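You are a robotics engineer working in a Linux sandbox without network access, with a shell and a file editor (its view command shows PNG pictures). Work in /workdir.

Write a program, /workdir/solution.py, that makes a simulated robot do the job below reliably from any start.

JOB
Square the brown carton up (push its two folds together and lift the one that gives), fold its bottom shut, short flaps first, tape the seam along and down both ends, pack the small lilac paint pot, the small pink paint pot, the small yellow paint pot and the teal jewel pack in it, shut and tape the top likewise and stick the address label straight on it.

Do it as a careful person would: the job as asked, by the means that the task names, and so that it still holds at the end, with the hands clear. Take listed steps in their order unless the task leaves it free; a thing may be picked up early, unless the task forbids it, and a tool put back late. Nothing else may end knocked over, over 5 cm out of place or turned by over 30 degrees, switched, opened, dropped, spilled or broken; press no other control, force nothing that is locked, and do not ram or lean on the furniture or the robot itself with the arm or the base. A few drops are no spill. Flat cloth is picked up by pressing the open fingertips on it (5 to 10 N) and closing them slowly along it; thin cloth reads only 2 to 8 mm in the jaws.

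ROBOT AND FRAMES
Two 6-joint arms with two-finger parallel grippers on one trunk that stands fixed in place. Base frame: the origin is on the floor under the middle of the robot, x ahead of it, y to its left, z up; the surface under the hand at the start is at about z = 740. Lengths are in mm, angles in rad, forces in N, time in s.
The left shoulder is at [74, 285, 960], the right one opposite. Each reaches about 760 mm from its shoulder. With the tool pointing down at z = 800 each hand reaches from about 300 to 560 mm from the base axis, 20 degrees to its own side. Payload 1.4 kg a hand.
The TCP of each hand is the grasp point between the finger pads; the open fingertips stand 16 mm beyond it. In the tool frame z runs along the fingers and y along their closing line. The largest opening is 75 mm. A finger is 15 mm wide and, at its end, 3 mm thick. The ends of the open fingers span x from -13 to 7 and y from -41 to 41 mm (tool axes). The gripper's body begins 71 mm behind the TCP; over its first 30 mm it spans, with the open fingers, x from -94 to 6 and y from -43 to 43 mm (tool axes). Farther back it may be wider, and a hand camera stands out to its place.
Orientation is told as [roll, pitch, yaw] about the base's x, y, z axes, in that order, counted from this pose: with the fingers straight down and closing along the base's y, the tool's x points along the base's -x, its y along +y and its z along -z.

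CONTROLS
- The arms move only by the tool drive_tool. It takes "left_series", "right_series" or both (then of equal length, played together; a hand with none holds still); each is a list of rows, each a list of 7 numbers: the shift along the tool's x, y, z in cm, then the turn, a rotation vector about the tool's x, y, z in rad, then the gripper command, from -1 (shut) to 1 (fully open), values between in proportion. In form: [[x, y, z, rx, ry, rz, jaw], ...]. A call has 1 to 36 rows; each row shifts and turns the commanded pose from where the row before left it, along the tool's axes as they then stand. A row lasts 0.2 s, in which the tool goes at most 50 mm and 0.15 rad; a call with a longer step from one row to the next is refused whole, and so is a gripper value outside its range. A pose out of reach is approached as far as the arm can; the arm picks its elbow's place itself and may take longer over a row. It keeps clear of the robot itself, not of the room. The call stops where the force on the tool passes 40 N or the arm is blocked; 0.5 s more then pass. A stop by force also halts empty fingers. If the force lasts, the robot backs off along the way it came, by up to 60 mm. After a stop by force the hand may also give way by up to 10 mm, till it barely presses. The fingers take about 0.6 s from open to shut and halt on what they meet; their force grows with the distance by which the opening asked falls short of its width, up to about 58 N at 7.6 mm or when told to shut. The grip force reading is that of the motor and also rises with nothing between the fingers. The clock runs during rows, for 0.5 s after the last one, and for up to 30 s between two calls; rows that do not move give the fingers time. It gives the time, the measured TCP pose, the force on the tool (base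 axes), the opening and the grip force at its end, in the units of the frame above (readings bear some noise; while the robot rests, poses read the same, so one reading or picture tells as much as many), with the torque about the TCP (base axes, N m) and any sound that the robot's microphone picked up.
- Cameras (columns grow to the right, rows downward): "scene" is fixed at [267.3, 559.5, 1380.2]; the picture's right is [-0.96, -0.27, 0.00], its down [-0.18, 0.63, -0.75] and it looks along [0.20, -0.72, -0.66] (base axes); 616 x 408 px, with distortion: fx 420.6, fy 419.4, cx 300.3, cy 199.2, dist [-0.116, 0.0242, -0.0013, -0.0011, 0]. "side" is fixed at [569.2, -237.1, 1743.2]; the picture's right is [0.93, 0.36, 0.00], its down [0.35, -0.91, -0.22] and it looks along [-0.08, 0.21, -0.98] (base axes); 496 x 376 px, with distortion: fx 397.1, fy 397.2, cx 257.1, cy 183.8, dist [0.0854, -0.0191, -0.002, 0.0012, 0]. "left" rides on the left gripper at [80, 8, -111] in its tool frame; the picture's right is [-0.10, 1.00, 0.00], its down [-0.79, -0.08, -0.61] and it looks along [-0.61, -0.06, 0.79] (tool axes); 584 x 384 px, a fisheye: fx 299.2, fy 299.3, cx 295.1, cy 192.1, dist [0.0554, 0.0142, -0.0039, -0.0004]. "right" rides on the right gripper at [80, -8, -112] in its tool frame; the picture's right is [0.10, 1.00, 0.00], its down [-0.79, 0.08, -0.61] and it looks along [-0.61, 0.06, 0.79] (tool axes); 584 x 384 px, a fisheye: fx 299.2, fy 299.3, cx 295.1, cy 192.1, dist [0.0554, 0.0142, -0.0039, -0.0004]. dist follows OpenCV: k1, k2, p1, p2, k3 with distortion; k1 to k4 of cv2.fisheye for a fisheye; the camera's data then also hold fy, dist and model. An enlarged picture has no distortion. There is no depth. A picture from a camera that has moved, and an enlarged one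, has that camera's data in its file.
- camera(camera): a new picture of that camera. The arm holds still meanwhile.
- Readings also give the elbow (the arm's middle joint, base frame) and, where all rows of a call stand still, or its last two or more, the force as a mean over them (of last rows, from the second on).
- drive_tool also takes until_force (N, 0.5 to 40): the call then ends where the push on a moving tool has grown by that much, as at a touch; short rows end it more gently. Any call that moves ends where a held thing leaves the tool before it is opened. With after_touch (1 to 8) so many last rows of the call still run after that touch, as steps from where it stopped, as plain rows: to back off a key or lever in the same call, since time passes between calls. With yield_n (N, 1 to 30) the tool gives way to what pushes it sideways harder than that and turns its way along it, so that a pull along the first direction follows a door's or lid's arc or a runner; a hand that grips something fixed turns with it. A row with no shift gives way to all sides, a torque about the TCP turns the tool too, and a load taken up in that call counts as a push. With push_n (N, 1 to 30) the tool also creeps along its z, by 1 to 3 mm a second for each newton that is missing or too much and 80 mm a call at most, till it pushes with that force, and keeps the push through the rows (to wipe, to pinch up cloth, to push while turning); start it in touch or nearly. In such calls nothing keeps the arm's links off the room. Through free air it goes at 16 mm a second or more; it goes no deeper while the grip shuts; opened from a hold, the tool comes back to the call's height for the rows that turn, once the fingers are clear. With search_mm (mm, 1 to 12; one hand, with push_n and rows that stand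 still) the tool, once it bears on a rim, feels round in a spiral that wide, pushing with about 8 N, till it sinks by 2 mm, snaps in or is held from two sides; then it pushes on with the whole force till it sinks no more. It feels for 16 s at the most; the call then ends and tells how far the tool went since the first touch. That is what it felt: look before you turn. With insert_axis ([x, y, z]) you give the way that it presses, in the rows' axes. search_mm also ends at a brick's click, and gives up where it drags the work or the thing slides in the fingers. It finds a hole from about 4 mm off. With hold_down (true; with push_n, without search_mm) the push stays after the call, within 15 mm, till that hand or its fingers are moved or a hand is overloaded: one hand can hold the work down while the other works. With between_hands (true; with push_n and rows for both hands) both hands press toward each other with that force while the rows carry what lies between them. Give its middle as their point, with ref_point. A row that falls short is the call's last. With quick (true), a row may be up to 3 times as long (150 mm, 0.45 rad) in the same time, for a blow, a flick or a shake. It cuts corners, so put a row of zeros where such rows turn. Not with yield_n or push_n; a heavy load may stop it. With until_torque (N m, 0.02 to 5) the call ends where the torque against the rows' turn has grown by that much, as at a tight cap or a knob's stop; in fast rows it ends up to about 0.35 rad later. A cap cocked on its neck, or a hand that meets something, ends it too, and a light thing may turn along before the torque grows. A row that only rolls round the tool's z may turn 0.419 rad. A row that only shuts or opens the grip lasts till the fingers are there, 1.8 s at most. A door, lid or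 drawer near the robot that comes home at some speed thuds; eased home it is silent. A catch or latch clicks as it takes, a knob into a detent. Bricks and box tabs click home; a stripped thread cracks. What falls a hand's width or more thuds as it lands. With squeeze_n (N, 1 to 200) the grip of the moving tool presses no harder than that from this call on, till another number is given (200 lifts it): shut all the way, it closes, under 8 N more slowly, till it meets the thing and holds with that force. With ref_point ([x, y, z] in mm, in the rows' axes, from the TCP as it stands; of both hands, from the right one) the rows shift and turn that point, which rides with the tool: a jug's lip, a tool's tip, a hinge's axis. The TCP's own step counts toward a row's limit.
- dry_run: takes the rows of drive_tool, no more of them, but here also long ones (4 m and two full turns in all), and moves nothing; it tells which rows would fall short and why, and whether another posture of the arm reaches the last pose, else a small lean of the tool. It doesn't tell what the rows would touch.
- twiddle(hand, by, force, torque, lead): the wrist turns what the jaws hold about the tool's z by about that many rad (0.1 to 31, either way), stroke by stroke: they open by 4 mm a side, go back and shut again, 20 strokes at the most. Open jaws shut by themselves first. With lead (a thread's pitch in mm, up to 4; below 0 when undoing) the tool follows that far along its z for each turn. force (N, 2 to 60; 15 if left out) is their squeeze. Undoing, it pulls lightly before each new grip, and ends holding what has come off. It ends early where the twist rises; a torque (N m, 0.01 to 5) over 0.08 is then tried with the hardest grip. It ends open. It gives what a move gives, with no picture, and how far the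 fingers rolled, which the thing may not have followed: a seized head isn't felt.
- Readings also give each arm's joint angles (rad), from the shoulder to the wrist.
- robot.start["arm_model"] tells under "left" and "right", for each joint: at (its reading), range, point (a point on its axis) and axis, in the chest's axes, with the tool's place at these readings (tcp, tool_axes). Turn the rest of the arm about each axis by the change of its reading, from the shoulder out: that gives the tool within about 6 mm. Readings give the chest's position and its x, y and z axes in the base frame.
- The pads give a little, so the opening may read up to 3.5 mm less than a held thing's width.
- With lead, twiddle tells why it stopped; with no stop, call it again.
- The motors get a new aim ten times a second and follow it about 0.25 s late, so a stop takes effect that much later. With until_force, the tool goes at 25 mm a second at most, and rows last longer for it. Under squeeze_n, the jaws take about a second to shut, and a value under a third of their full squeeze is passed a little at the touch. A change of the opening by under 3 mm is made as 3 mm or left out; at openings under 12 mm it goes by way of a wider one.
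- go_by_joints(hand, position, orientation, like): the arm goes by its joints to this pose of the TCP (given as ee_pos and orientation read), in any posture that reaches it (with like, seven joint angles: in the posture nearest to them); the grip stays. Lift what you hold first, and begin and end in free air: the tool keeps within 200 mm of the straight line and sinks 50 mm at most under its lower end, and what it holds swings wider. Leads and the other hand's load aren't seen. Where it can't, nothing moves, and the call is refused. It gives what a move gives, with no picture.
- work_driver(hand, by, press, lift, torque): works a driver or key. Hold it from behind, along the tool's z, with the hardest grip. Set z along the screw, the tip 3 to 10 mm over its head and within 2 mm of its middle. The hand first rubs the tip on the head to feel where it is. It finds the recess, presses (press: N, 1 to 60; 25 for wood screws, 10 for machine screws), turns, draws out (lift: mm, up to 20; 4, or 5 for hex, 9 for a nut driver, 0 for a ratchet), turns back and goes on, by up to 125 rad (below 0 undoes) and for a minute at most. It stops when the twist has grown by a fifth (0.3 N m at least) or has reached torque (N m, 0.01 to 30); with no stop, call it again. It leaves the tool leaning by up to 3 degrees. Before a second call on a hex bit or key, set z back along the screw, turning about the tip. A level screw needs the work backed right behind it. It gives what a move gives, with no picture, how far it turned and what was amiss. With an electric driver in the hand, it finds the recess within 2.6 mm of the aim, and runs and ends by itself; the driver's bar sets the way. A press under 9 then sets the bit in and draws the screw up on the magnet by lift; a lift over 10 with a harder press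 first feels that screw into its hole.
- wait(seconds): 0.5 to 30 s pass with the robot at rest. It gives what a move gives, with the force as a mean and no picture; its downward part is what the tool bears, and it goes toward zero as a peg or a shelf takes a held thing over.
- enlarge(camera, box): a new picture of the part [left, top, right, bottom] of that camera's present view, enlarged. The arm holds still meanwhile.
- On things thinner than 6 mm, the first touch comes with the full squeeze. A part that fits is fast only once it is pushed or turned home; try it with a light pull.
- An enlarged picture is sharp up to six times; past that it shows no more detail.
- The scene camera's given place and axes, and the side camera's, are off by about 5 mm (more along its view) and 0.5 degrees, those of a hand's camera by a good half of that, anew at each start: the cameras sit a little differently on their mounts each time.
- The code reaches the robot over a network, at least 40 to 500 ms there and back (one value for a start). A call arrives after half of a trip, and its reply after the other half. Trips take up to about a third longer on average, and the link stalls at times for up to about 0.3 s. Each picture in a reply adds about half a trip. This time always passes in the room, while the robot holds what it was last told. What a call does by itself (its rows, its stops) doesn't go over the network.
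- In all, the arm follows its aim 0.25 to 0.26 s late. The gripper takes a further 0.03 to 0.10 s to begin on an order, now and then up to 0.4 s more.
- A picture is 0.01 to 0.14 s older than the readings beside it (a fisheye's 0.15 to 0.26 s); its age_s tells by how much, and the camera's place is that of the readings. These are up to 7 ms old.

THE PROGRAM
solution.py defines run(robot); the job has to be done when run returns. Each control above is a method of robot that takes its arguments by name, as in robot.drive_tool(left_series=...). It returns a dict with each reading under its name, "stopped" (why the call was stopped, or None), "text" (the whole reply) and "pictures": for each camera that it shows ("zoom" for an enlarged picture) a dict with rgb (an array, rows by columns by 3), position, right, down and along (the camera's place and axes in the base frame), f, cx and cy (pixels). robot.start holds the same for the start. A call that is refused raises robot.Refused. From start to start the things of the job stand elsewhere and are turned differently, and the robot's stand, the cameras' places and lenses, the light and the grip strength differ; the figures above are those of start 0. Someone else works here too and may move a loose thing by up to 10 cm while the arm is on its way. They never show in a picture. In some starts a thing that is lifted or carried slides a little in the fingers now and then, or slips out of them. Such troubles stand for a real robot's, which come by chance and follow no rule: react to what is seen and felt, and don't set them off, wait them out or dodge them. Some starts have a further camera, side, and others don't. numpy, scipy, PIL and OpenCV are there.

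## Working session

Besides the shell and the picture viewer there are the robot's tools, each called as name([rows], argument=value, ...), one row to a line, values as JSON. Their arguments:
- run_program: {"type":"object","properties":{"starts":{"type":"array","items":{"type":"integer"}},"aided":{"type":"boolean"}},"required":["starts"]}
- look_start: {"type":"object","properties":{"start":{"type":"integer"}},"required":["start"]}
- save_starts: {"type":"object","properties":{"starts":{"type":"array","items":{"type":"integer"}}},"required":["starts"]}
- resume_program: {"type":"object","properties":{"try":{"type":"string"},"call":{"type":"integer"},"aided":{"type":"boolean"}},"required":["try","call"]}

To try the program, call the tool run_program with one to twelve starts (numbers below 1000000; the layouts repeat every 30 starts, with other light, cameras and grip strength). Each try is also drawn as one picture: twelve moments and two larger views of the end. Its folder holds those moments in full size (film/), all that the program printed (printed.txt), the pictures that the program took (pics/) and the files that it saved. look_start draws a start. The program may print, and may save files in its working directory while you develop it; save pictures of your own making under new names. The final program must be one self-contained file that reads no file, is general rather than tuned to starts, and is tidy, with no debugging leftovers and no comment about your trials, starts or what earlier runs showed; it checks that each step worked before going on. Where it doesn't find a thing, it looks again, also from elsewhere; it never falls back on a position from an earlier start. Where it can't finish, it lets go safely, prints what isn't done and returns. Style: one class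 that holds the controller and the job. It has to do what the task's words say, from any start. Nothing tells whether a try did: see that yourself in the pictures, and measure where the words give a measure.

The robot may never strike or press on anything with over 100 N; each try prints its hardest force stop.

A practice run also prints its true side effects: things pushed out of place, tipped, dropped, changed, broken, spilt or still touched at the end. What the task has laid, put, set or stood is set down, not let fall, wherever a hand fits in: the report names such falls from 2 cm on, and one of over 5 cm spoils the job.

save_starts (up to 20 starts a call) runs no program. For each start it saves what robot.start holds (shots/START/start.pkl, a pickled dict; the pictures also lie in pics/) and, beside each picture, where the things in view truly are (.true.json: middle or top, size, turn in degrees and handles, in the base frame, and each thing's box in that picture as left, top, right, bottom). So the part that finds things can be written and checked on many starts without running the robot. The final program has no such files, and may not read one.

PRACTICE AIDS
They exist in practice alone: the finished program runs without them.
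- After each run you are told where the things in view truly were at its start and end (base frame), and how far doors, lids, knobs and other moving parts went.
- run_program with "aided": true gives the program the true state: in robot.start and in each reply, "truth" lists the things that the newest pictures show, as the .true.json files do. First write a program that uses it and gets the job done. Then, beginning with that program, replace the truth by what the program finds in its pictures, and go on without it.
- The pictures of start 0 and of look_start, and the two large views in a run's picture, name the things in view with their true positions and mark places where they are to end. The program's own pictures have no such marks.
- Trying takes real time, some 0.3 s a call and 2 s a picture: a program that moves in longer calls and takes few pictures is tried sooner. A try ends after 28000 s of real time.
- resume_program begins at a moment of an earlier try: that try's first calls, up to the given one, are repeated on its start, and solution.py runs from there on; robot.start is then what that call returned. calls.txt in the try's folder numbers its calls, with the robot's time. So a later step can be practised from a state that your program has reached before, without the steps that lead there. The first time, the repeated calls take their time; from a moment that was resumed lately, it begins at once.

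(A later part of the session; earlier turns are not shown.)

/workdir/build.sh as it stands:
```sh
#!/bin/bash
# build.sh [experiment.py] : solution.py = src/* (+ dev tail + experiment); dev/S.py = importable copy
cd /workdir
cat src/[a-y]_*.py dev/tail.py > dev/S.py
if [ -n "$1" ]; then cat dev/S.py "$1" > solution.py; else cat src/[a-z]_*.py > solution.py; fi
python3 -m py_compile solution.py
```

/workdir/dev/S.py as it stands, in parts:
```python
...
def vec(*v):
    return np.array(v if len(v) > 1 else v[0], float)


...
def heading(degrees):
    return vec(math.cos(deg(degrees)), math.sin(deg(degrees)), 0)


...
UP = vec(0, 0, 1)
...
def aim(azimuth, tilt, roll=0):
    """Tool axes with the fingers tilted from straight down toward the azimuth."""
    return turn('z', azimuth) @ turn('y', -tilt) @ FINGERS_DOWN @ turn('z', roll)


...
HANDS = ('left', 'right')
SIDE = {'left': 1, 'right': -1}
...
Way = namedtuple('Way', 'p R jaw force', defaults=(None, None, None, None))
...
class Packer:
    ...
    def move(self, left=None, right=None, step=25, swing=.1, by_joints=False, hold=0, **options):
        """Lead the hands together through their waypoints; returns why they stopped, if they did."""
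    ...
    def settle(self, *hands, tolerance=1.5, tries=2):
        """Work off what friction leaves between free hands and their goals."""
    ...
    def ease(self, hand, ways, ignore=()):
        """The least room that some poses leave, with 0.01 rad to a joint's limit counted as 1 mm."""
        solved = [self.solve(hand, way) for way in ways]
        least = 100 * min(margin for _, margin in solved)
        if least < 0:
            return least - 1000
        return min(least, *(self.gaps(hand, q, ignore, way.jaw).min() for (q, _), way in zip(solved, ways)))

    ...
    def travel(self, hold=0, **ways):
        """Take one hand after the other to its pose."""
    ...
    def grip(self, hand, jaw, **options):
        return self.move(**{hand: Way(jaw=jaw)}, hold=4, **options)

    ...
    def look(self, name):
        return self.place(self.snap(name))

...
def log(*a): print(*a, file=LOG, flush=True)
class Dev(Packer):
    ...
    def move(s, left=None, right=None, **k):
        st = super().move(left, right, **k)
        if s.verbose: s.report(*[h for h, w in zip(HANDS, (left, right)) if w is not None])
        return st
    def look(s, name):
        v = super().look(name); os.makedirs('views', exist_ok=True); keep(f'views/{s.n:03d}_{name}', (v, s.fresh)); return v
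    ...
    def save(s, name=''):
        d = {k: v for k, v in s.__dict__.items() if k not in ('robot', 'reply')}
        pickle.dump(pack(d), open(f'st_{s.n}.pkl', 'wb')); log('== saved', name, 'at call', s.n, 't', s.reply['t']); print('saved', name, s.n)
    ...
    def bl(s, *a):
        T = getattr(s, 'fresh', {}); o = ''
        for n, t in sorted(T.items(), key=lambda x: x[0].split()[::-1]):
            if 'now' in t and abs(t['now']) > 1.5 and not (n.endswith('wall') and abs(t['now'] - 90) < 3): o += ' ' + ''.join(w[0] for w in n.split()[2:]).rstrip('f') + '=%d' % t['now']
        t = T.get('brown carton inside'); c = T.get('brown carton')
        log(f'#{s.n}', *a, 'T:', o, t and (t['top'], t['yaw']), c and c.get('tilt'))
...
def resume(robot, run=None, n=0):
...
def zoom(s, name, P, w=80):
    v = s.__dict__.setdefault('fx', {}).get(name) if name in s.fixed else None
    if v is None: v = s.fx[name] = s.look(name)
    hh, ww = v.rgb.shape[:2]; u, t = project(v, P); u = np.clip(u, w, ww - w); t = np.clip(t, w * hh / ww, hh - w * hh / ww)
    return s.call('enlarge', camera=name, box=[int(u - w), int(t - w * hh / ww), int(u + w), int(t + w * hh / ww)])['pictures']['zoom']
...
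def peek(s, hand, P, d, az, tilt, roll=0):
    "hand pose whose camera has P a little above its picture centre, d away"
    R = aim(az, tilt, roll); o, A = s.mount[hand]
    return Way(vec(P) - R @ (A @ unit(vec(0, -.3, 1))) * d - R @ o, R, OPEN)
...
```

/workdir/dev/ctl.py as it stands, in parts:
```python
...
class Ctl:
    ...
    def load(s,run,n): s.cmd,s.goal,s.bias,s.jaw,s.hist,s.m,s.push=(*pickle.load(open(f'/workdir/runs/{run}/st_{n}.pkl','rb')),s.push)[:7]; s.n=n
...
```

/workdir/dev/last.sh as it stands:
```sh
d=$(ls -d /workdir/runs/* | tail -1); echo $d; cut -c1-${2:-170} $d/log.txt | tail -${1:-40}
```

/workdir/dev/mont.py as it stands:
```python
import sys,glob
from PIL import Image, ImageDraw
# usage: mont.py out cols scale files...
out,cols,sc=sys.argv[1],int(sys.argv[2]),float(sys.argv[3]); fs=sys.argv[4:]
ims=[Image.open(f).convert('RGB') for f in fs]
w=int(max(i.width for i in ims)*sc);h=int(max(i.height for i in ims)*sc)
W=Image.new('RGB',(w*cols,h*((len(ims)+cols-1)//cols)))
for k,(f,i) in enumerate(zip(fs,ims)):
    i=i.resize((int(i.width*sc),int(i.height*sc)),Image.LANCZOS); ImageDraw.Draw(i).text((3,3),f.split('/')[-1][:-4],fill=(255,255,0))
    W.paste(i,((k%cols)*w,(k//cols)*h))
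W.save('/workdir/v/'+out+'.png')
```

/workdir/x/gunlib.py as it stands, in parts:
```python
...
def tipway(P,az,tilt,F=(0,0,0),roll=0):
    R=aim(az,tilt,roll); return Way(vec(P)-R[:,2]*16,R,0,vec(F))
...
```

```bash
cd /workdir; for r in 014 015; do echo "== $r"; awk '/^def run/{p=1} p' runs/${r}_*/solution.py | cut -c1-240; done; cut -c1-170 runs/015_start24/log.txt | head -50; python3 - <<'E'
import json,glob
for n in (24,):
    for f in glob.glob(f'/workdir/shots/{n}/pics/*side.true.json'):
        d=json.load(open(f))
        for t in (d if isinstance(d,list) else d.get('things',d)):
            if t['name'] in('brown carton','brown carton left wall','brown carton back wall','address label','label feeder','teal jewel pack','small pink paint pot'): print({k:v for k,v in t.items() if k!='box'})
E
```

```text
== 014
def run(robot):
    s=Ctl(robot); T=s.truth(); c=T['brown carton']; Y=Rz(D(c['yaw']+90)); o=A(c['centre']); o[2]=740
    s.sync(); s.verbose=False
    P=lambda x,y,z: o+Y@A(x,y,z)
    RL=Y@Rx(D(-38))@R0; RR=Y@Rx(D(8))@R0
    s.move(left=(P(-20,135,120),RL,0),right=(P(0,-280,120),RR,0),joint=True)
    s.move(left=(P(0,135,40),RL),right=(P(0,-275,40),RR)); s.settle(*H)
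    s.move(left=(P(0,135,8),RL),right=(P(0,-275,11),RR),step=5); s.report(H)
    pass
    s.move(left=(P(0,118,8),RL),right=(P(0,-261,12),RR),step=5); s.report(H)
    s.move(left=(None,None,None,Y@A(0,-6,-2)),right=(None,None,0,Y@A(0,6,-1))); s.report(H)
    s.zoom('left',P(0,110,4),40); s.zoom('right',P(0,-260,4),40); s.save()
    s.move(right=(P(0,-261,30),None),step=5); s.report(['right']);s.angles()
    for f in range(8,33,3):
        s.move(left=(None,None,None,Y@A(0,-f,-2-f*.07)),right=(None,None,0,Y@A(0,f,f*.07))); s.report(['right']); s.angles()
        t=s.truth()
        if np.linalg.norm(s.meas("right")[0]-s.goal["right"][0])>25 or max(t.get('brown carton left wall',{}).get('now',0),180-t.get('brown carton back wall',{}).get('now',180))>10: break
    s.cam('scene'); s.save()
== 015
def run(robot):
    s=Ctl(robot); s.load('014_start24',13); Y=Rz(D(18)); o=A(409,34,740); s.verbose=False
    P=lambda x,y,z: o+Y@A(x,y,z)
    RR=Y@Rx(D(-6))@R0
    s.move(left=(P(0,116,12),None,0,Y@A(0,0,0)),right=(P(0,-270,14),RR,0,A(0,0,0)))
    s.move(left=(None,None,None,Y@A(0,-5,-1)),right=(P(0,-261,14),None,0,Y@A(0,5,-1))); s.report(H)
    s.move(right=(P(0,-261,30),None),step=5); s.report(['right']);s.angles()
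    def ang():
        t=s.truth(); return max(t.get('brown carton left wall',{}).get('now',0),180-t.get('brown carton back wall',{}).get('now',180))
    for f in range(10,31,2):
        s.move(left=(None,None,None,Y@A(0,-f,-2-f*.07)),right=(None,None,0,Y@A(0,f,f*.07))); s.report(['right']); s.angles()
        if ang()>4: break
    s.zoom('right',P(0,-260,20),40); s.cam('scene'); s.save()
    for a,f in [(15,10),(25,5),(35,3),(45,2)]:
        a=D(a); s.move(left=(None,None,None,Y@A(0,-f,-2)),right=(P(0,-110-150*np.cos(a),14+150*np.sin(a)),Y@Rx(a*.6)@R0,0,Y@A(0,f,f*a*.4)),step=8); s.report(['right']); s.angles()
    s.cam('scene'); s.save()
#15 l at [374.3 149.7 758.7] err [1.1 5.4 6.7] rot [-0.3  0.6  0.9] F [0.  8.8 4.1] w 0.0 36.7
#15 r at [ 492.7 -208.2  756.5] err [3.  6.  2.5] rot [ 1.2 -0.9  0.2] F [ 8.1 -3.   2.9] w 0.0 36.5
#16 r at [ 488.6 -209.6  764. ] err [-1.1  4.6 -6. ] rot [ 0.7  0.4 -0.3] F [ 2.1 -3.7 -2.2] w 0.0 37.4
   T:  bb=0 lb=0 rb=0 bt=0 ft=0 lt=0 bw=178 lw=2 rw=2 | ton [406, 35, 744] yaw -72 tilt 1
#17 r at [ 488.  -207.7  765.1] err [-1.7  6.5 -4.9] rot [ 0.9  0.5 -0.3] F [ 4.5 -8.2 -2.4] w 0.0 36.6
   T:  bb=0 lb=0 rb=0 bt=0 ft=0 lt=0 bw=178 lw=2 rw=2 | ton [406, 35, 744] yaw -72 tilt 1
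#18 r at [ 488.5 -209.2  766. ] err [-1.2  5.  -4. ] rot [ 0.1  0.3 -0.3] F [  3.9 -11.5  -1.6] w 0.0 36.3
   T:  bb=0 lb=0 rb=0 bt=0 ft=0 lt=0 bw=178 lw=2 rw=2 | ton [405, 32, 744] yaw -71 tilt 1
#19 r at [ 489.1 -208.3  768.1] err [-0.6  5.9 -1.9] rot [ 0.3 -0.  -0.2] F [  3.6 -12.7  -1.7] w 0.0 36.6
   T:  bb=0 lb=0 rb=0 bt=0 ft=0 lt=0 bw=178 lw=2 rw=2 | ton [405, 32, 745] yaw -71 tilt 2
#20 r at [ 490.2 -207.5  770.9] err [0.5 6.7 0.9] rot [ 0.5 -0.4 -0.2] F [  9. -13.  -1.] w 0.0 36.2
   T:  bb=0 lb=0 rb=0 bt=0 ft=0 lt=0 bw=178 lw=2 rw=2 | ton [405, 31, 746] yaw -71 tilt 2
#21 r at [ 488.9 -207.3  772.2] err [-0.8  6.9  2.2] rot [ 0.4 -0.  -0.2] F [  6.2 -16.8  -0.2] w 0.0 36.8
   T:  bb=0 lb=0 rb=0 bt=0 ft=0 lt=0 bw=172 lw=7 rw=7 | ton [405, 31, 742] yaw -71 tilt 0
== saved  at call 24
#25 r at [ 487.5 -211.4  790. ] err [-0.3 -3.  -2.8] rot [-1.8 -0.3 -0.6] F [-1.4 -8.4 -1.5] w 0.0 36.9
   T:  bb=0 fb=0 lb=0 rb=0 bt=0 ft=0 lt=0 bw=168 lw=11 rw=11
#26 r at [ 487.9 -210.3  814.8] err [  2.9 -10.4  -2.6] rot [-2.6 -0.5 -0.3] F [ 1.8 -4.9 -1.9] w 0.0 36.9
   T:  bb=0 fb=0 lb=0 rb=0 bt=0 ft=0 lt=0 bw=168 lw=11 rw=11
#27 r at [ 488.3 -206.5  835.7] err [  7.3 -19.   -4.3] rot [-4.1 -1.6 -0.2] F [ 0.5 -5.1 -1.2] w 0.0 37.2
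   T:  bb=0 fb=0 lb=0 rb=0 bt=0 ft=0 lt=0 bw=169 lw=10 rw=10
#28 r at [ 488.8 -200.9  853.6] err [ 13.  -29.4  -6.5] rot [-6.6 -3.2 -0.1] F [ 2.1 -7.1  0.2] w 0.0 37.3
   T:  bb=0 fb=0 lb=0 rb=0 bt=0 ft=0 lt=0 bw=169 lw=10 rw=10
== saved  at call 29
{'name': 'brown carton', 'centre': [411.0, 33.0, 742.0], 'size': [220.0, 101.0, 4.0], 'yaw': -72.0, 'tilt': 0, 'foot_top_z': [740.0, 743.0]}
{'name': 'small pink paint pot', 'centre': [469.0, -315.0, 759.0], 'size': [45.0, 45.0, 38.0], 'yaw': -79.0, 'tilt': 0, 'foot_top_z': [740.0, 778.0]}
{'name': 'teal jewel pack', 'centre': [377.0, -411.0, 753.0], 'size': [70.0, 45.0, 26.0], 'yaw': 26.0, 'tilt': 0, 'foot_top_z': [740.0, 766.0]}
{'name': 'address label', 'centre': [601.0, -312.0, 815.0], 'size': [76.0, 114.0, 0.0], 'yaw': -96.0, 'tilt': 0, 'foot_top_z': [814.0, 816.0]}
{'name': 'brown carton left wall', 'centre': [400.0, 66.0, 748.0], 'moves': 'turns', 'axis': [-0.95, -0.32, 0.0], 'pivot': [423.0, -5.0, 749.0], 'now': 2.0, 'shut_open': [90.0, 0.0]}
{'name': 'brown carton back wall', 'centre': [458.0, -110.0, 751.0], 'moves': 'turns', 'axis': [-0.95, -0.32, 0.0], 'pivot': [493.0, -214.0, 749.0], 'now': 178.0, 'shut_open': [90.0, 0.0]}
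{'name': 'label feeder', 'centre': [627.0, -314.0, 777.0], 'size': [120.0, 118.0, 75.0], 'yaw': -96.0, 'tilt': 0, 'foot_top_z': [740.0, 815.0]}
```

```bash
cd /workdir; cat > x/lab0.py <<'E'
exec(open('/workdir/x/gunlib.py').read())
def run(robot):
    s=resume(robot,'057_start24',245); s.verbose=True; L=vec(601,-312,815); u=heading(-6)
    s.move(**{h:Way(s.goal[h].p+heading(118)*SIDE[h]*40+UP*30) for h in HANDS})
    s.travel(left=Way(vec(330,250,1000),aim(-20,20),75))
    for d,az,tilt in ((260,0,10),(220,35,30)):
        w=peek(s,'right',L-u*30,d,az,tilt); log(w.p,s.ease('right',[w])); s.travel(right=w,hold=5); s.look('right')
    zoom(s,'scene',L-UP*20,45); zoom(s,'side',L,35); zoom(s,'scene',vec(700,60,830),110)
    log([t for n,t in s.T.items() if 'label' in n]); s.save('label seen')
E
./build.sh x/lab0.py; python3 dev/mock.py; cat /tmp/mock/log.txt | grep -v '^#' | cut -c1-100
```

```text
sim time 10
[ 535.2 -310.6  941.6] 5.655888617585674
[ 533.6 -335.5  896.5] 54.66927131633804
[{'name': 'address label', 'centre': [601.0, -312.0, 815.0], 'size': [76.0, 114.0, 0.0], 'yaw': -96.
```

resume_program(try="057_start24", call=245, aided=true)

```text
start 24: the program ran to its end; ended at 487 s after 9 calls; force stops 0; side effects: none; picture: runs/060_start24/film.png
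truly, at the start (base frame, mm): brown carton middle [411.0, 33.0, 742.0], turned -72.0 degrees; small lilac paint pot middle [312.0, -321.0, 759.0], turned 157.0 degrees; brown carton inside top [368.0, 19.0, 818.0], turned -72.0 degrees; small pink paint pot middle [469.0, -315.0, 759.0], turned -79.0 degrees; small yellow paint pot middle [297.0, -185.0, 759.0], turned -104.0 degrees; teal jewel pack middle [377.0, -411.0, 753.0], turned 26.0 degrees; address label middle [601.0, -312.0, 815.0], turned -96.0 degrees; brown carton left bottom flap middle [319.0, 39.0, 748.0], turned to 0.0 degrees (shut 90.0, open 0.0); brown carton front bottom flap middle [326.0, 5.0, 742.0], turned to 0.0 degrees (shut 90.0, open 0.0); brown carton left wall middle [400.0, 66.0, 748.0], turned to 2.0 degrees (shut 90.0, open 0.0); brown carton back bottom flap middle [374.0, -138.0, 751.0], turned to 0.0 degrees (shut 90.0, open 0.0); brown carton right bottom flap middle [388.0, -170.0, 744.0], turned to -0.0 degrees (shut 90.0, open 0.0); brown carton back wall middle [458.0, -110.0, 751.0], turned to 178.0 degrees (shut 90.0, open 0.0); brown carton left top flap middle [480.0, 93.0, 748.0], turned to 0.0 degrees (shut 90.0, open 0.0); brown carton front top flap middle [495.0, 61.0, 742.0], turned to 0.0 degrees (shut 90.0, open 0.0); label feeder middle [627.0, -314.0, 777.0], turned -96.0 degrees
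truly, at the end (base frame, mm): brown carton middle [345.0, 105.0, 866.0], turned -152.0 degrees; small lilac paint pot middle [312.0, -321.0, 759.0], turned 157.0 degrees; brown carton inside top [380.0, 37.0, 911.0], turned -152.0 degrees; small pink paint pot middle [469.0, -315.0, 759.0], turned -79.0 degrees; small yellow paint pot middle [297.0, -185.0, 759.0], turned -104.0 degrees; teal jewel pack middle [377.0, -411.0, 753.0], turned 26.0 degrees; address label middle [601.0, -312.0, 815.0], turned -96.0 degrees; label feeder middle [627.0, -314.0, 777.0], turned -96.0 degrees; brown carton front bottom flap middle [362.0, 71.0, 917.0], turned to 90.5 degrees (shut 90.0, open 0.0); brown carton left bottom flap middle [443.0, 71.0, 910.0], turned to 94.8 degrees (shut 90.0, open 0.0); red tape gun middle [312.0, 302.0, 769.0], turned 55.0 degrees; brown carton left wall middle [477.0, 87.0, 866.0], turned to 88.0 degrees (shut 90.0, open 0.0); brown carton right bottom flap middle [313.0, 0.0, 912.0], turned to 91.8 degrees (shut 90.0, open 0.0); brown carton front top flap middle [345.0, 104.0, 778.0], turned to 1.0 degrees (shut 90.0, open 0.0); brown carton back bottom flap middle [394.0, 0.0, 917.0], turned to 90.3 degrees (shut 90.0, open 0.0); brown carton right wall middle [279.0, -16.0, 866.0], turned to 88.0 degrees (shut 90.0, open 0.0)
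truly, parts that move: brown carton left bottom flap turns from 90 (shut) to 0 (open) degrees: 0 at the start, 0 to 94.8 on the way, 94.8 at the end; brown carton front bottom flap turns from 90 (shut) to 0 (open) degrees: 0 at the start, 0 to 90.5 on the way, 90.5 at the end; brown carton left wall turns from 90 (shut) to 0 (open) degrees: 2 at the start, 2 to 88 on the way, 88 at the end; brown carton back bottom flap turns from 90 (shut) to 0 (open) degrees: 0 at the start, 0 to 90.3 on the way, 90.3 at the end; brown carton right bottom flap turns from 90 (shut) to 0 (open) degrees: -0 at the start, -0 to 91.8 on the way, 91.8 at the end; brown carton back wall turns from 90 (shut) to 0 (open) degrees: 178 at the start, 92 to 178 on the way, 92 at the end; brown carton left top flap turns from 90 (shut) to 0 (open) degrees: 0 at the start, 0 to 0 on the way, 0 at the end; brown carton front top flap turns from 90 (shut) to 0 (open) degrees: 0 at the start, 0 to 1 on the way, 1 at the end
saved label seen 254
```

```bash
cd /workdir; dev/last.sh 3 600; d=$(ls -d runs/* | tail -1); python3 dev/mont.py a 3 1 $(ls $d/pics/*right.png | tail -2) $(ls $d/pics/*zoom*.png | tail -3)
```

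```text
/workdir/runs/060_start24
#250 r at [ 530.8 -337.5  889.9] err [-2.8 -2.  -6.6] rot [ 0.1  0.9 -0.3] F [ 6.2 -0.5  0.3] w 74.9
[{'name': 'address label', 'centre': [601.0, -312.0, 815.0], 'size': [76.0, 114.0, 0.0], 'yaw': -96.0, 'tilt': 0, 'foot_top_z': [814.0, 816.0]}, {'name': 'label feeder', 'centre': [627.0, -314.0, 777.0], 'size': [120.0, 118.0, 75.0], 'yaw': -96.0, 'tilt': 0, 'foot_top_z': [740.0, 815.0]}]
== saved label seen at call 254 t 486.2
```

View /workdir/v/a.png

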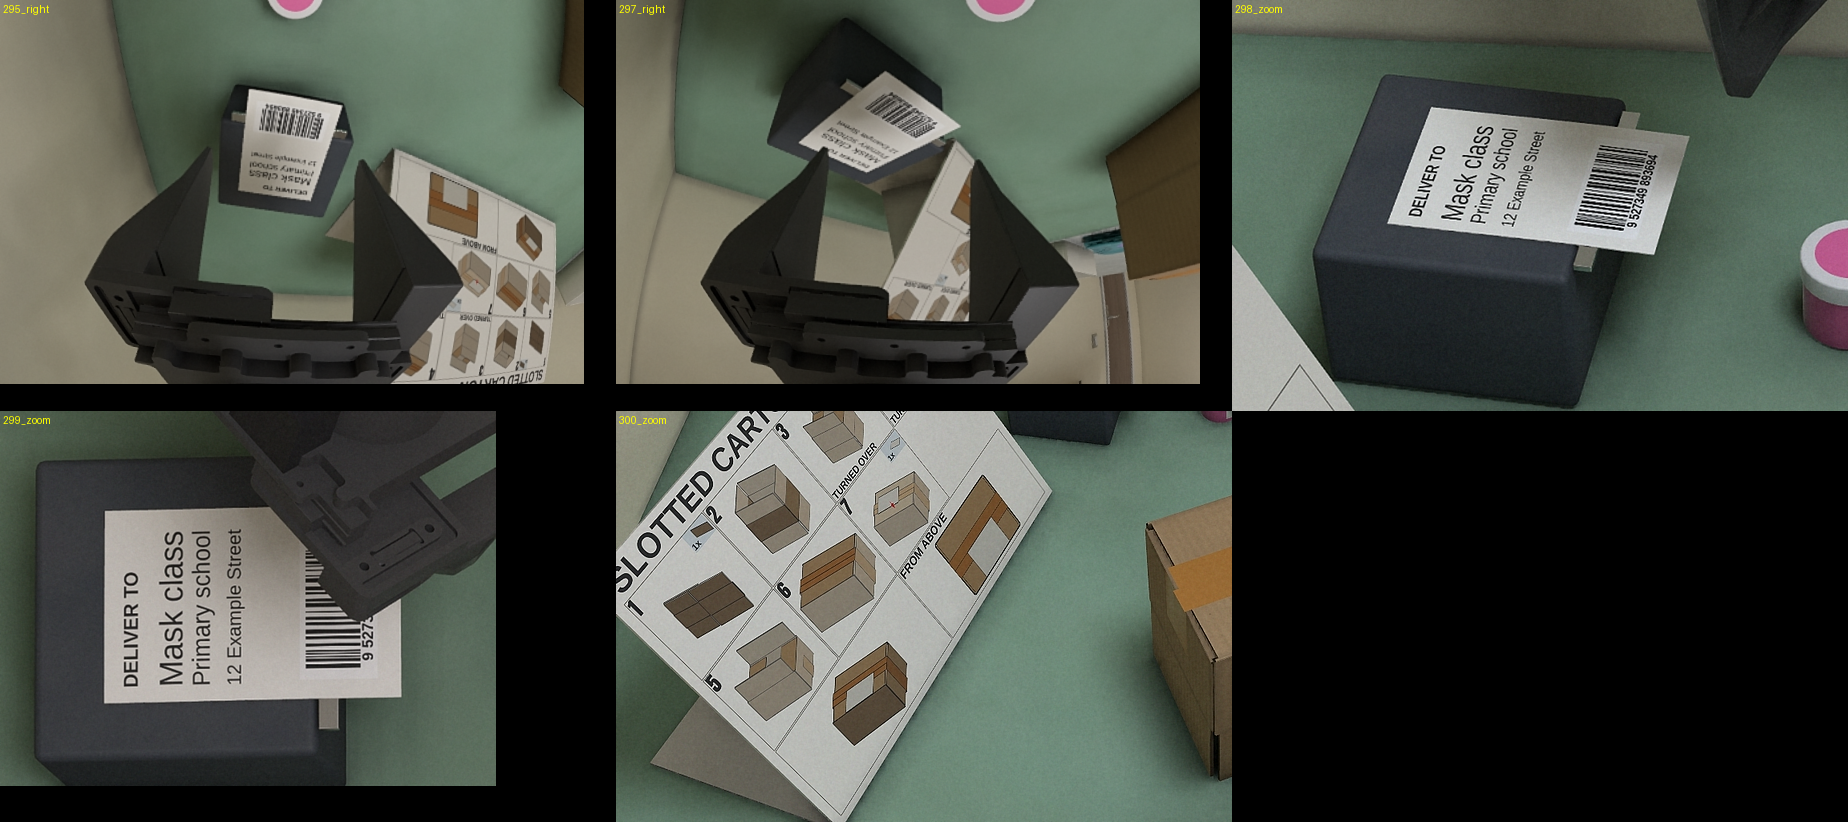

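```bash
cd /workdir; cat > x/lab1.py <<'E'
exec(open('/workdir/x/gunlib.py').read())
def lab(s): log('   label',[{k:t[k] for k in t if k in('centre','yaw','tilt','size','foot_top_z')} for n,t in s.fresh.items() if 'label' in n])
def run(robot):
    s=resume(robot,'060_start24',254); s.verbose=True; L=vec(601,-312,815); u=heading(-6); P=L-u*40
    for tilt in (55,65,75):
        for roll in (90,-90): log(tilt,roll,s.ease('right',[tipway(P-u*d,-6,tilt,roll=roll)._replace(jaw=30) for d in (0,40)],('feeder',)))
    tilt,roll=max(itertools.product((65,),(90,-90)),key=lambda o:s.ease('right',[tipway(P-u*d,-6,o[0],roll=o[1])._replace(jaw=30) for d in (0,40)],('feeder',)))
    W=lambda d,z=0,jaw=30,t=tilt: tipway(P+u*d+UP*z,-6,t,roll=roll)._replace(jaw=jaw)
    def shot(): zoom(s,'scene',s.goal['right'].p+u*50,55); lab(s)
    s.travel(right=W(-40,15)); s.move(right=W(-25),step=8); s.settle('right'); shot(); s.move(right=W(0),step=6); s.settle('right'); shot(); s.look('right'); s.save('at label')
    s.grip('right',0); shot()
    for d,z in ((3,20),(8,45),(14,75),(14,120)):
        s.move(right=W(d,z,0),step=5,hold=2); shot()
    s.look('right'); s.save('label up')
E
./build.sh x/lab1.py; python3 dev/mock.py; cat /tmp/mock/log.txt | grep -v '^[# ]' | cut -c1-100
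```

```text
sim time 20
55 90 17.608472027559518
55 -90 19.397194761028597
65 90 13.870595956760983
65 -90 15.871808052227266
75 90 -1003.715861359938
75 -90 2.3653002994680037
```

resume_program(try="060_start24", call=254, aided=true)

```text
start 24: the program ran to its end; ended at 507 s after 18 calls; force stops 0; side effects: class label is still touched; picture: runs/061_start24/film.png
truly, at the start (base frame, mm): brown carton middle [411.0, 33.0, 742.0], turned -72.0 degrees; small lilac paint pot middle [312.0, -321.0, 759.0], turned 157.0 degrees; brown carton inside top [368.0, 19.0, 818.0], turned -72.0 degrees; small pink paint pot middle [469.0, -315.0, 759.0], turned -79.0 degrees; small yellow paint pot middle [297.0, -185.0, 759.0], turned -104.0 degrees; teal jewel pack middle [377.0, -411.0, 753.0], turned 26.0 degrees; address label middle [601.0, -312.0, 815.0], turned -96.0 degrees; brown carton left bottom flap middle [319.0, 39.0, 748.0], turned to 0.0 degrees (shut 90.0, open 0.0); brown carton front bottom flap middle [326.0, 5.0, 742.0], turned to 0.0 degrees (shut 90.0, open 0.0); brown carton left wall middle [400.0, 66.0, 748.0], turned to 2.0 degrees (shut 90.0, open 0.0); brown carton back bottom flap middle [374.0, -138.0, 751.0], turned to 0.0 degrees (shut 90.0, open 0.0); brown carton right bottom flap middle [388.0, -170.0, 744.0], turned to -0.0 degrees (shut 90.0, open 0.0); brown carton back wall middle [458.0, -110.0, 751.0], turned to 178.0 degrees (shut 90.0, open 0.0); brown carton left top flap middle [480.0, 93.0, 748.0], turned to 0.0 degrees (shut 90.0, open 0.0); brown carton front top flap middle [495.0, 61.0, 742.0], turned to 0.0 degrees (shut 90.0, open 0.0); label feeder middle [627.0, -314.0,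 777.0], turned -96.0 degrees
truly, at the end (base frame, mm): brown carton middle [345.0, 105.0, 866.0], turned -152.0 degrees; small lilac paint pot middle [312.0, -321.0, 759.0], turned 157.0 degrees; brown carton inside top [380.0, 37.0, 911.0], turned -152.0 degrees; small pink paint pot middle [469.0, -315.0, 759.0], turned -79.0 degrees; small yellow paint pot middle [297.0, -185.0, 759.0], turned -104.0 degrees; teal jewel pack middle [377.0, -411.0, 753.0], turned 26.0 degrees; address label middle [605.0, -312.0, 903.0], turned -95.0 degrees; label feeder middle [628.0, -314.0, 777.0], turned -96.0 degrees; brown carton front bottom flap middle [362.0, 71.0, 917.0], turned to 90.5 degrees (shut 90.0, open 0.0); brown carton left bottom flap middle [443.0, 71.0, 910.0], turned to 94.8 degrees (shut 90.0, open 0.0); red tape gun middle [312.0, 302.0, 769.0], turned 55.0 degrees; brown carton left wall middle [477.0, 87.0, 866.0], turned to 88.0 degrees (shut 90.0, open 0.0); brown carton right bottom flap middle [313.0, 0.0, 912.0], turned to 91.8 degrees (shut 90.0, open 0.0); brown carton front top flap middle [345.0, 104.0, 778.0], turned to 1.0 degrees (shut 90.0, open 0.0); brown carton back bottom flap middle [394.0, 0.0, 917.0], turned to 90.3 degrees (shut 90.0, open 0.0); brown carton right wall middle [279.0, -16.0, 866.0], turned to 88.0 degrees (shut 90.0, open 0.0)
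truly, parts that move: brown carton left bottom flap turns from 90 (shut) to 0 (open) degrees: 0 at the start, 0 to 94.8 on the way, 94.8 at the end; brown carton front bottom flap turns from 90 (shut) to 0 (open) degrees: 0 at the start, 0 to 90.5 on the way, 90.5 at the end; brown carton left wall turns from 90 (shut) to 0 (open) degrees: 2 at the start, 2 to 88 on the way, 88 at the end; brown carton back bottom flap turns from 90 (shut) to 0 (open) degrees: 0 at the start, 0 to 90.3 on the way, 90.3 at the end; brown carton right bottom flap turns from 90 (shut) to 0 (open) degrees: -0 at the start, -0 to 91.8 on the way, 91.8 at the end; brown carton back wall turns from 90 (shut) to 0 (open) degrees: 178 at the start, 92 to 178 on the way, 92 at the end; brown carton left top flap turns from 90 (shut) to 0 (open) degrees: 0 at the start, 0 to 0 on the way, 0 at the end; brown carton front top flap turns from 90 (shut) to 0 (open) degrees: 0 at the start, 0 to 1 on the way, 1 at the end
saved at label 261
saved label up 272
```

```bash
cd /workdir; dev/last.sh 22 230; d=$(ls -d runs/* | tail -1); python3 dev/mont.py a 3 .8 $(ls $d/pics/*zoom*.png | tail -7) $(ls $d/pics/*right.png | tail -1)
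```

```text
/workdir/runs/061_start24
55 -90 19.397194761028597
65 90 13.870595956760983
65 -90 15.871808052227266
75 90 -1003.715861359938
75 -90 2.3653002994680037
#255 r at [ 503.7 -303.4  836.1] err [-3.3 -1.2 -0.7] rot [0.5 0.3 0.3] F [ 0.  -0.3  2.2] w 30.4
#256 r at [ 521.  -303.9  822.4] err [-1.  -0.2  0.6] rot [0.4 0.2 0.1] F [-1.8  0.3  2.8] w 30.4
   label [{'centre': [601.0, -312.0, 815.0], 'size': [76.0, 114.0, 0.0], 'yaw': -96.0, 'tilt': 0, 'foot_top_z': [814.0, 816.0]}, {'centre': [627.0, -314.0, 777.0], 'size': [120.0, 118.0, 75.0], 'yaw': -96.0, 'tilt': 0, 'foot_top_z
#258 r at [ 548.4 -304.   827.2] err [1.6 2.3 5.4] rot [ 0.3 -0.8  0.2] F [-3.6  0.1  3.2] w 30.4
   label [{'centre': [601.0, -312.0, 815.0], 'size': [76.0, 114.0, 0.0], 'yaw': -96.0, 'tilt': 0, 'foot_top_z': [814.0, 816.0]}, {'centre': [627.0, -314.0, 777.0], 'size': [120.0, 118.0, 75.0], 'yaw': -96.0, 'tilt': 0, 'foot_top_z
== saved at label at call 261 t 495.2
#262 r at [ 549.7 -305.7  831.2] err [2.9 0.6 9.4] rot [-0.4 -1.9 -0.5] F [-5.3  1.   4.3] w 0.4
   label [{'centre': [604.0, -312.0, 823.0], 'size': [76.0, 114.0, 0.0], 'yaw': -96.0, 'tilt': 0, 'foot_top_z': [815.0, 831.0]}, {'centre': [628.0, -314.0, 777.0], 'size': [120.0, 118.0, 75.0], 'yaw': -96.0, 'tilt': 0, 'foot_top_z
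#264 r at [ 550.7 -306.8  840.9] err [ 0.9 -0.2 -0.8] rot [-0.1  0.2  0.2] F [-0.1  0.2 -3. ] w 0.4
   label [{'centre': [604.0, -311.0, 827.0], 'size': [76.0, 114.0, 0.0], 'yaw': -95.0, 'tilt': 12, 'foot_top_z': [815.0, 840.0]}, {'centre': [628.0, -314.0, 777.0], 'size': [120.0, 118.0, 75.0], 'yaw': -96.0, 'tilt': 0, 'foot_top_
#266 r at [ 553.8 -307.7  863.2] err [-0.9 -0.5 -3.6] rot [-0.2  0.7  0.2] F [-1.   0.5 -3.5] w 0.4
   label [{'centre': [605.0, -312.0, 839.0], 'size': [76.0, 114.0, 0.0], 'yaw': -95.0, 'tilt': 26, 'foot_top_z': [815.0, 862.0]}, {'centre': [628.0, -314.0, 777.0], 'size': [120.0, 118.0, 75.0], 'yaw': -96.0, 'tilt': 0, 'foot_top_
#268 r at [ 559.8 -307.9  891.9] err [-0.9 -0.1 -4.9] rot [-0.   0.8  0.1] F [-1.1  0.1 -3.2] w 0.4
   label [{'centre': [605.0, -311.0, 857.0], 'size': [76.0, 114.0, 0.0], 'yaw': -95.0, 'tilt': 40, 'foot_top_z': [823.0, 891.0]}, {'centre': [628.0, -314.0, 777.0], 'size': [120.0, 118.0, 75.0], 'yaw': -96.0, 'tilt': 0, 'foot_top_
#270 r at [ 560.1 -308.8  937.9] err [-0.6 -1.  -3.9] rot [0.1 0.7 0.1] F [-0.9  0.2 -3.4] w 0.4
   label [{'centre': [605.0, -312.0, 903.0], 'size': [76.0, 114.0, 0.0], 'yaw': -95.0, 'tilt': 40, 'foot_top_z': [870.0, 937.0]}, {'centre': [628.0, -314.0, 777.0], 'size': [120.0, 118.0, 75.0], 'yaw': -96.0, 'tilt': 0, 'foot_top_
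== saved label up at call 272 t 507.1
```

View /workdir/v/a.png

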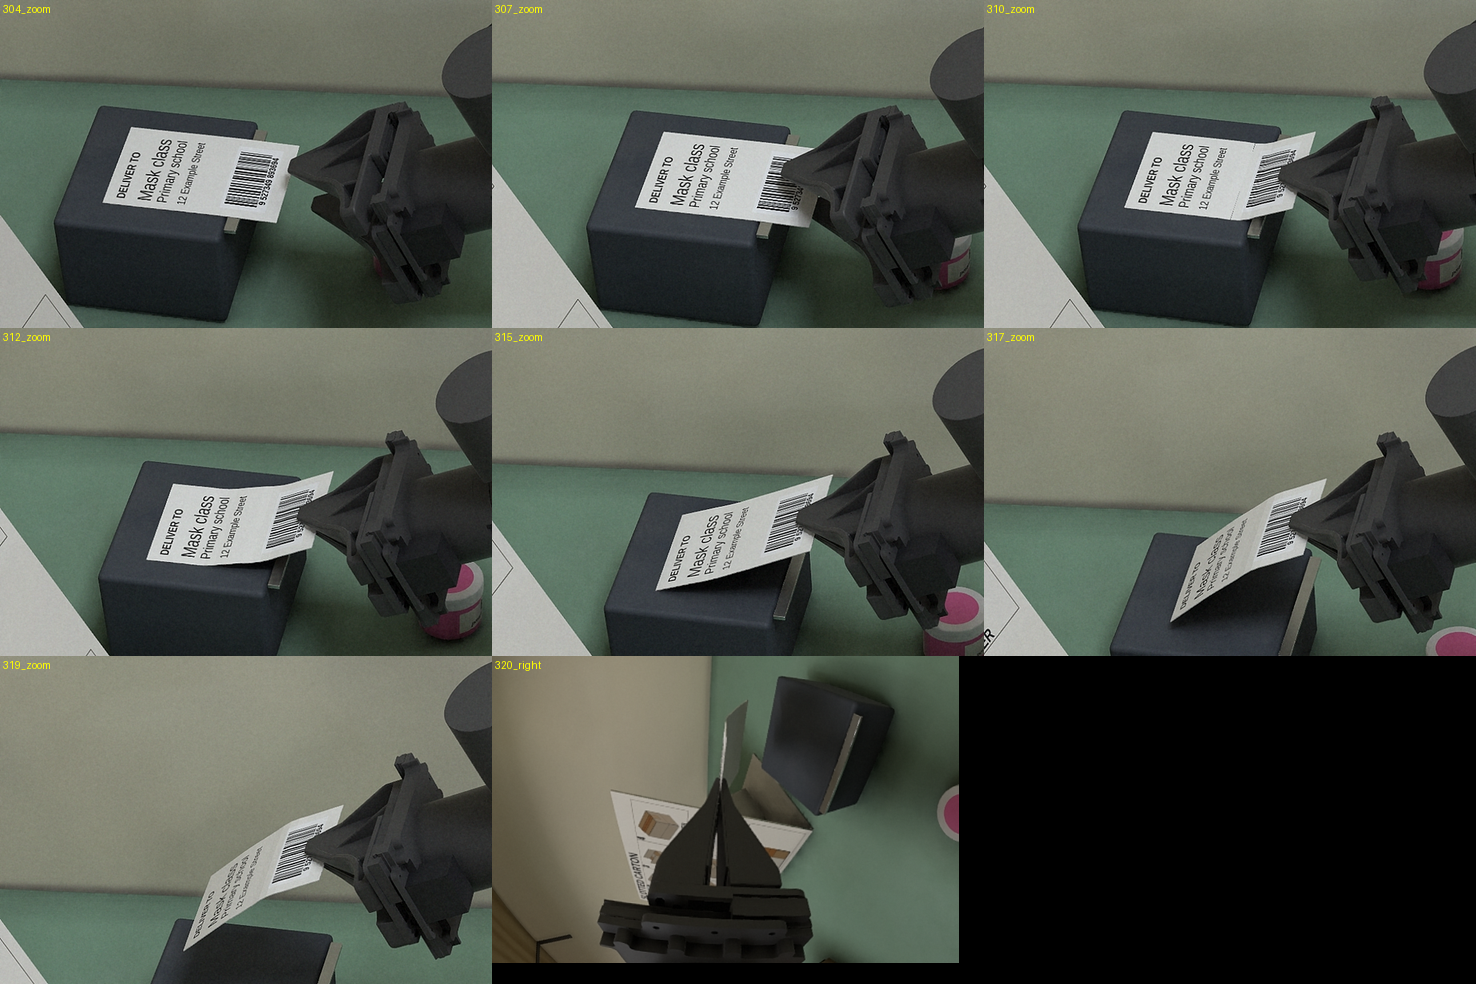

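```bash
cd /workdir; cat > x/lab2.py <<'E'
exec(open('/workdir/x/gunlib.py').read())
def lab(s): log('   label',[list(t.get(k) for k in('centre','yaw','tilt','foot_top_z')) for n,t in s.fresh.items() if n=='address label'])
def run(robot):
    s=resume(robot,'061_start24',272); s.verbose=True; c,psi=vec(380,37,918.7),28; t=heading(psi); n=heading(psi+90); M=c-n*30
    W=lambda a,z,jaw=0,tilt=55: tipway(M+t*a+UP*z,psi,tilt,roll=-90)._replace(jaw=jaw)
    log([s.ease('right',[W(a,z)],('carton',)) for a,z in((-10,90),(-40,4))])
    def shot(): zoom(s,'scene',M+UP*20,65); lab(s); s.bl()
    s.travel(right=W(-10,100)); s.settle('right'); shot()
    s.move(right=[W(-10,72),W(-22,52)],step=5,hold=1); shot()
    s.move(right=[W(-33,28),W(-40,6)],step=5,hold=1); shot(); s.save('laid')
    o=max(itertools.product((-90,-70,-50,-30),(35,50,65)),key=lambda o:s.ease('left',[tipway(M+t*a,*o) for a in(0,45)],('carton',))); L=lambda a,z=0,N=0: tipway(M+t*a+UP*(z+2),*o,-N*UP); log(o,s.ease('left',[L(0),L(45)],('carton',)))
    s.travel(left=L(40,40)); s.move(left=[L(40,8),L(40,0,6)],step=6,hold=2); s.move(left=L(5,0,6),step=6,hold=2); shot()
    s.move(right=W(-40,12,14),hold=3); shot(); s.move(right=W(-75,16,14),step=4,hold=1); shot(); s.move(right=W(-120,50,14),step=10); shot()
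    s.move(left=L(-45,0,6),step=6,hold=2); shot(); s.move(left=[L(-45),L(-45,60)],step=10); s.travel(left=Way(vec(330,250,1000),aim(-20,20),75)); shot(); zoom(s,'side',M,50); lab(s)
E
./build.sh x/lab2.py; python3 dev/mock.py; cat /tmp/mock/log.txt | grep -v '^[# ]' | cut -c1-100
```

```text
sim time 32
[np.float64(81.93363906363737), np.float64(70.008230206277)]
(-90, 65) 28.41375153255819
```

resume_program(try="061_start24", call=272, aided=true)

```text
start 24: the program ran to its end; ended at 541 s after 24 calls; force stops 0; side effects: none; picture: runs/062_start24/film.png
truly, at the start (base frame, mm): brown carton middle [411.0, 33.0, 742.0], turned -72.0 degrees; small lilac paint pot middle [312.0, -321.0, 759.0], turned 157.0 degrees; brown carton inside top [368.0, 19.0, 818.0], turned -72.0 degrees; small pink paint pot middle [469.0, -315.0, 759.0], turned -79.0 degrees; small yellow paint pot middle [297.0, -185.0, 759.0], turned -104.0 degrees; teal jewel pack middle [377.0, -411.0, 753.0], turned 26.0 degrees; address label middle [601.0, -312.0, 815.0], turned -96.0 degrees; brown carton left bottom flap middle [319.0, 39.0, 748.0], turned to 0.0 degrees (shut 90.0, open 0.0); brown carton front bottom flap middle [326.0, 5.0, 742.0], turned to 0.0 degrees (shut 90.0, open 0.0); brown carton left wall middle [400.0, 66.0, 748.0], turned to 2.0 degrees (shut 90.0, open 0.0); brown carton back bottom flap middle [374.0, -138.0, 751.0], turned to 0.0 degrees (shut 90.0, open 0.0); brown carton right bottom flap middle [388.0, -170.0, 744.0], turned to -0.0 degrees (shut 90.0, open 0.0); brown carton back wall middle [458.0, -110.0, 751.0], turned to 178.0 degrees (shut 90.0, open 0.0); brown carton left top flap middle [480.0, 93.0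, 748.0], turned to 0.0 degrees (shut 90.0, open 0.0); brown carton front top flap middle [495.0, 61.0, 742.0], turned to 0.0 degrees (shut 90.0, open 0.0); label feeder middle [627.0, -314.0, 777.0], turned -96.0 degrees
truly, at the end (base frame, mm): brown carton middle [344.0, 105.0, 866.0], turned -153.0 degrees; small lilac paint pot middle [312.0, -321.0, 759.0], turned 157.0 degrees; brown carton inside top [379.0, 36.0, 911.0], turned -153.0 degrees; small pink paint pot middle [469.0, -315.0, 759.0], turned -79.0 degrees; small yellow paint pot middle [297.0, -185.0, 759.0], turned -104.0 degrees; teal jewel pack middle [377.0, -411.0, 753.0], turned 26.0 degrees; address label middle [394.0, 10.0, 919.0], turned -62.0 degrees; brown carton right bottom flap middle [311.0, 1.0, 912.0], turned to 91.2 degrees (shut 90.0, open 0.0); brown carton right wall middle [277.0, -16.0, 866.0], turned to 88.0 degrees (shut 90.0, open 0.0); brown carton back bottom flap middle [392.0, 0.0, 917.0], turned to 90.3 degrees (shut 90.0, open 0.0); brown carton front bottom flap middle [361.0, 71.0, 917.0], turned to 90.4 degrees (shut 90.0, open 0.0); brown carton back wall middle [409.0, -34.0, 866.0], turned to 92.0 degrees (shut 90.0, open 0.0); brown carton right top flap middle [277.0, -15.0, 782.0], turned to 0.0 degrees (shut 90.0, open 0.0); brown carton left bottom flap middle [442.0, 70.0, 911.0], turned to 93.5 degrees (shut 90.0, open 0.0); brown carton back top flap middle [409.0, -34.0, 778.0], turned to 0.5 degrees (shut 90.0, open 0.0); red tape gun middle [312.0, 302.0, 769.0], turned 55.0 degrees
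truly, parts that move: brown carton left bottom flap turns from 90 (shut) to 0 (open) degrees: 0 at the start, 0 to 94.8 on the way, 93.5 at the end; brown carton front bottom flap turns from 90 (shut) to 0 (open) degrees: 0 at the start, 0 to 90.5 on the way, 90.4 at the end; brown carton left wall turns from 90 (shut) to 0 (open) degrees: 2 at the start, 2 to 88 on the way, 88 at the end; brown carton back bottom flap turns from 90 (shut) to 0 (open) degrees: 0 at the start, 0 to 90.3 on the way, 90.3 at the end; brown carton right bottom flap turns from 90 (shut) to 0 (open) degrees: -0 at the start, -0 to 91.8 on the way, 91.2 at the end; brown carton back wall turns from 90 (shut) to 0 (open) degrees: 178 at the start, 92 to 178 on the way, 92 at the end; brown carton left top flap turns from 90 (shut) to 0 (open) degrees: 0 at the start, 0 to 0 on the way, -0 at the end; brown carton front top flap turns from 90 (shut) to 0 (open) degrees: 0 at the start, 0 to 1 on the way, 1 at the end
saved laid 280
```

```bash
cd /workdir; dev/last.sh 50 130 | grep -v ' T: '; d=$(ls -d runs/* | tail -1); python3 dev/mont.py a 4 .8 $(ls $d/pics/*zoom*.png | tail -10)
```

```text
/workdir/runs/062_start24
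[np.float64(81.93363906363737), np.float64(70.008230206277)]
#273 r at [ 371.6    4.  1030.9] err [-2.1  4.3  3. ] rot [ 1.1 -0.5  1.3] F [ 0.2  0.1 -2.5] w 0.4
   label [[[409.0, 19.0, 987.0], -62.0, 48, [946.0, 1027.0]]]
#277 r at [361.3  -7.5 977. ] err [-1.8 -1.5 -2.9] rot [-0.6  0.7  0.1] F [2.1 4.4 1.2] w 0.4
   label [[[407.0, 16.0, 947.0], -62.0, 31, [918.0, 976.0]]]
#279 r at [347.6 -14.1 940.8] err [0.4 0.3 7. ] rot [ 0.5 -0.9  0.1] F [-0.4 -0.3  3.8] w 0.4
   label [[[397.0, 11.0, 930.0], -62.0, 0, [918.0, 941.0]]]
== saved laid at call 280 t 518.1
(-90, 65) 28.41375153255819
#281 l at [427.8  51.1 960.8] err [-1.6  7.3 -6.7] rot [1.9 1.9 1.7] F [-4.5  1.  -1.5] w 0.0
#282 l at [430.   42.9 930.9] err [ 0.6 -0.9  3.4] rot [-1.  -0.9 -0.8] F [0.5 0.9 8.8] w 0.0
#283 l at [398.1  26.5 931. ] err [-0.4 -0.9  3.6] rot [-1.1 -1.  -0.9] F [3.3 0.2 7.1] w 0.0
   label [[[397.0, 11.0, 929.0], -62.0, 0, [918.0, 940.0]]]
#285 r at [347.  -15.6 942.7] err [-0.1 -1.1  2.8] rot [-0.6 -0.1 -0.2] F [ 0.4 -0.2 -2.8] w 14.4
   label [[[395.0, 10.0, 927.0], -62.0, 0, [918.0, 935.0]]]
#287 r at [314.9 -31.2 944.5] err [-1.4 -0.3  0.6] rot [-0.4  0.3  0.4] F [ 2.5  2.9 -0.7] w 14.4
   label [[[394.0, 10.0, 919.0], -62.0, 0, [918.0, 919.0]]]
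#289 r at [276.1 -49.5 980.3] err [-0.5  2.5  2.4] rot [ 0.5 -0.1  0.8] F [ 1.9  1.  -1.5] w 14.4
   label [[[394.0, 10.0, 919.0], -62.0, 0, [918.0, 919.0]]]
#291 l at [354.1   3.5 930.9] err [-0.3 -0.4  3.4] rot [-0.8 -1.  -0.4] F [ 3.3 -0.3  6.9] w 0.0
   label [[[394.0, 10.0, 919.0], -62.0, 0, [918.0, 919.0]]]
#293 l at [353.5   5.4 985.9] err [-0.8  1.5 -1.5] rot [-0. -0.  0.] F [-1.1 -0.7 -2.8] w 0.0
#294 l at [331.5 246.6 999.9] err [ 1.5 -3.4 -0.1] rot [-1.2 -0.9 -1.8] F [-0.3  0.1 -2. ] w 74.9
   label [[[394.0, 10.0, 919.0], -62.0, 0, [918.0, 919.0]]]
   label [[[394.0, 10.0, 919.0], -62.0, 0, [918.0, 919.0]]]
```

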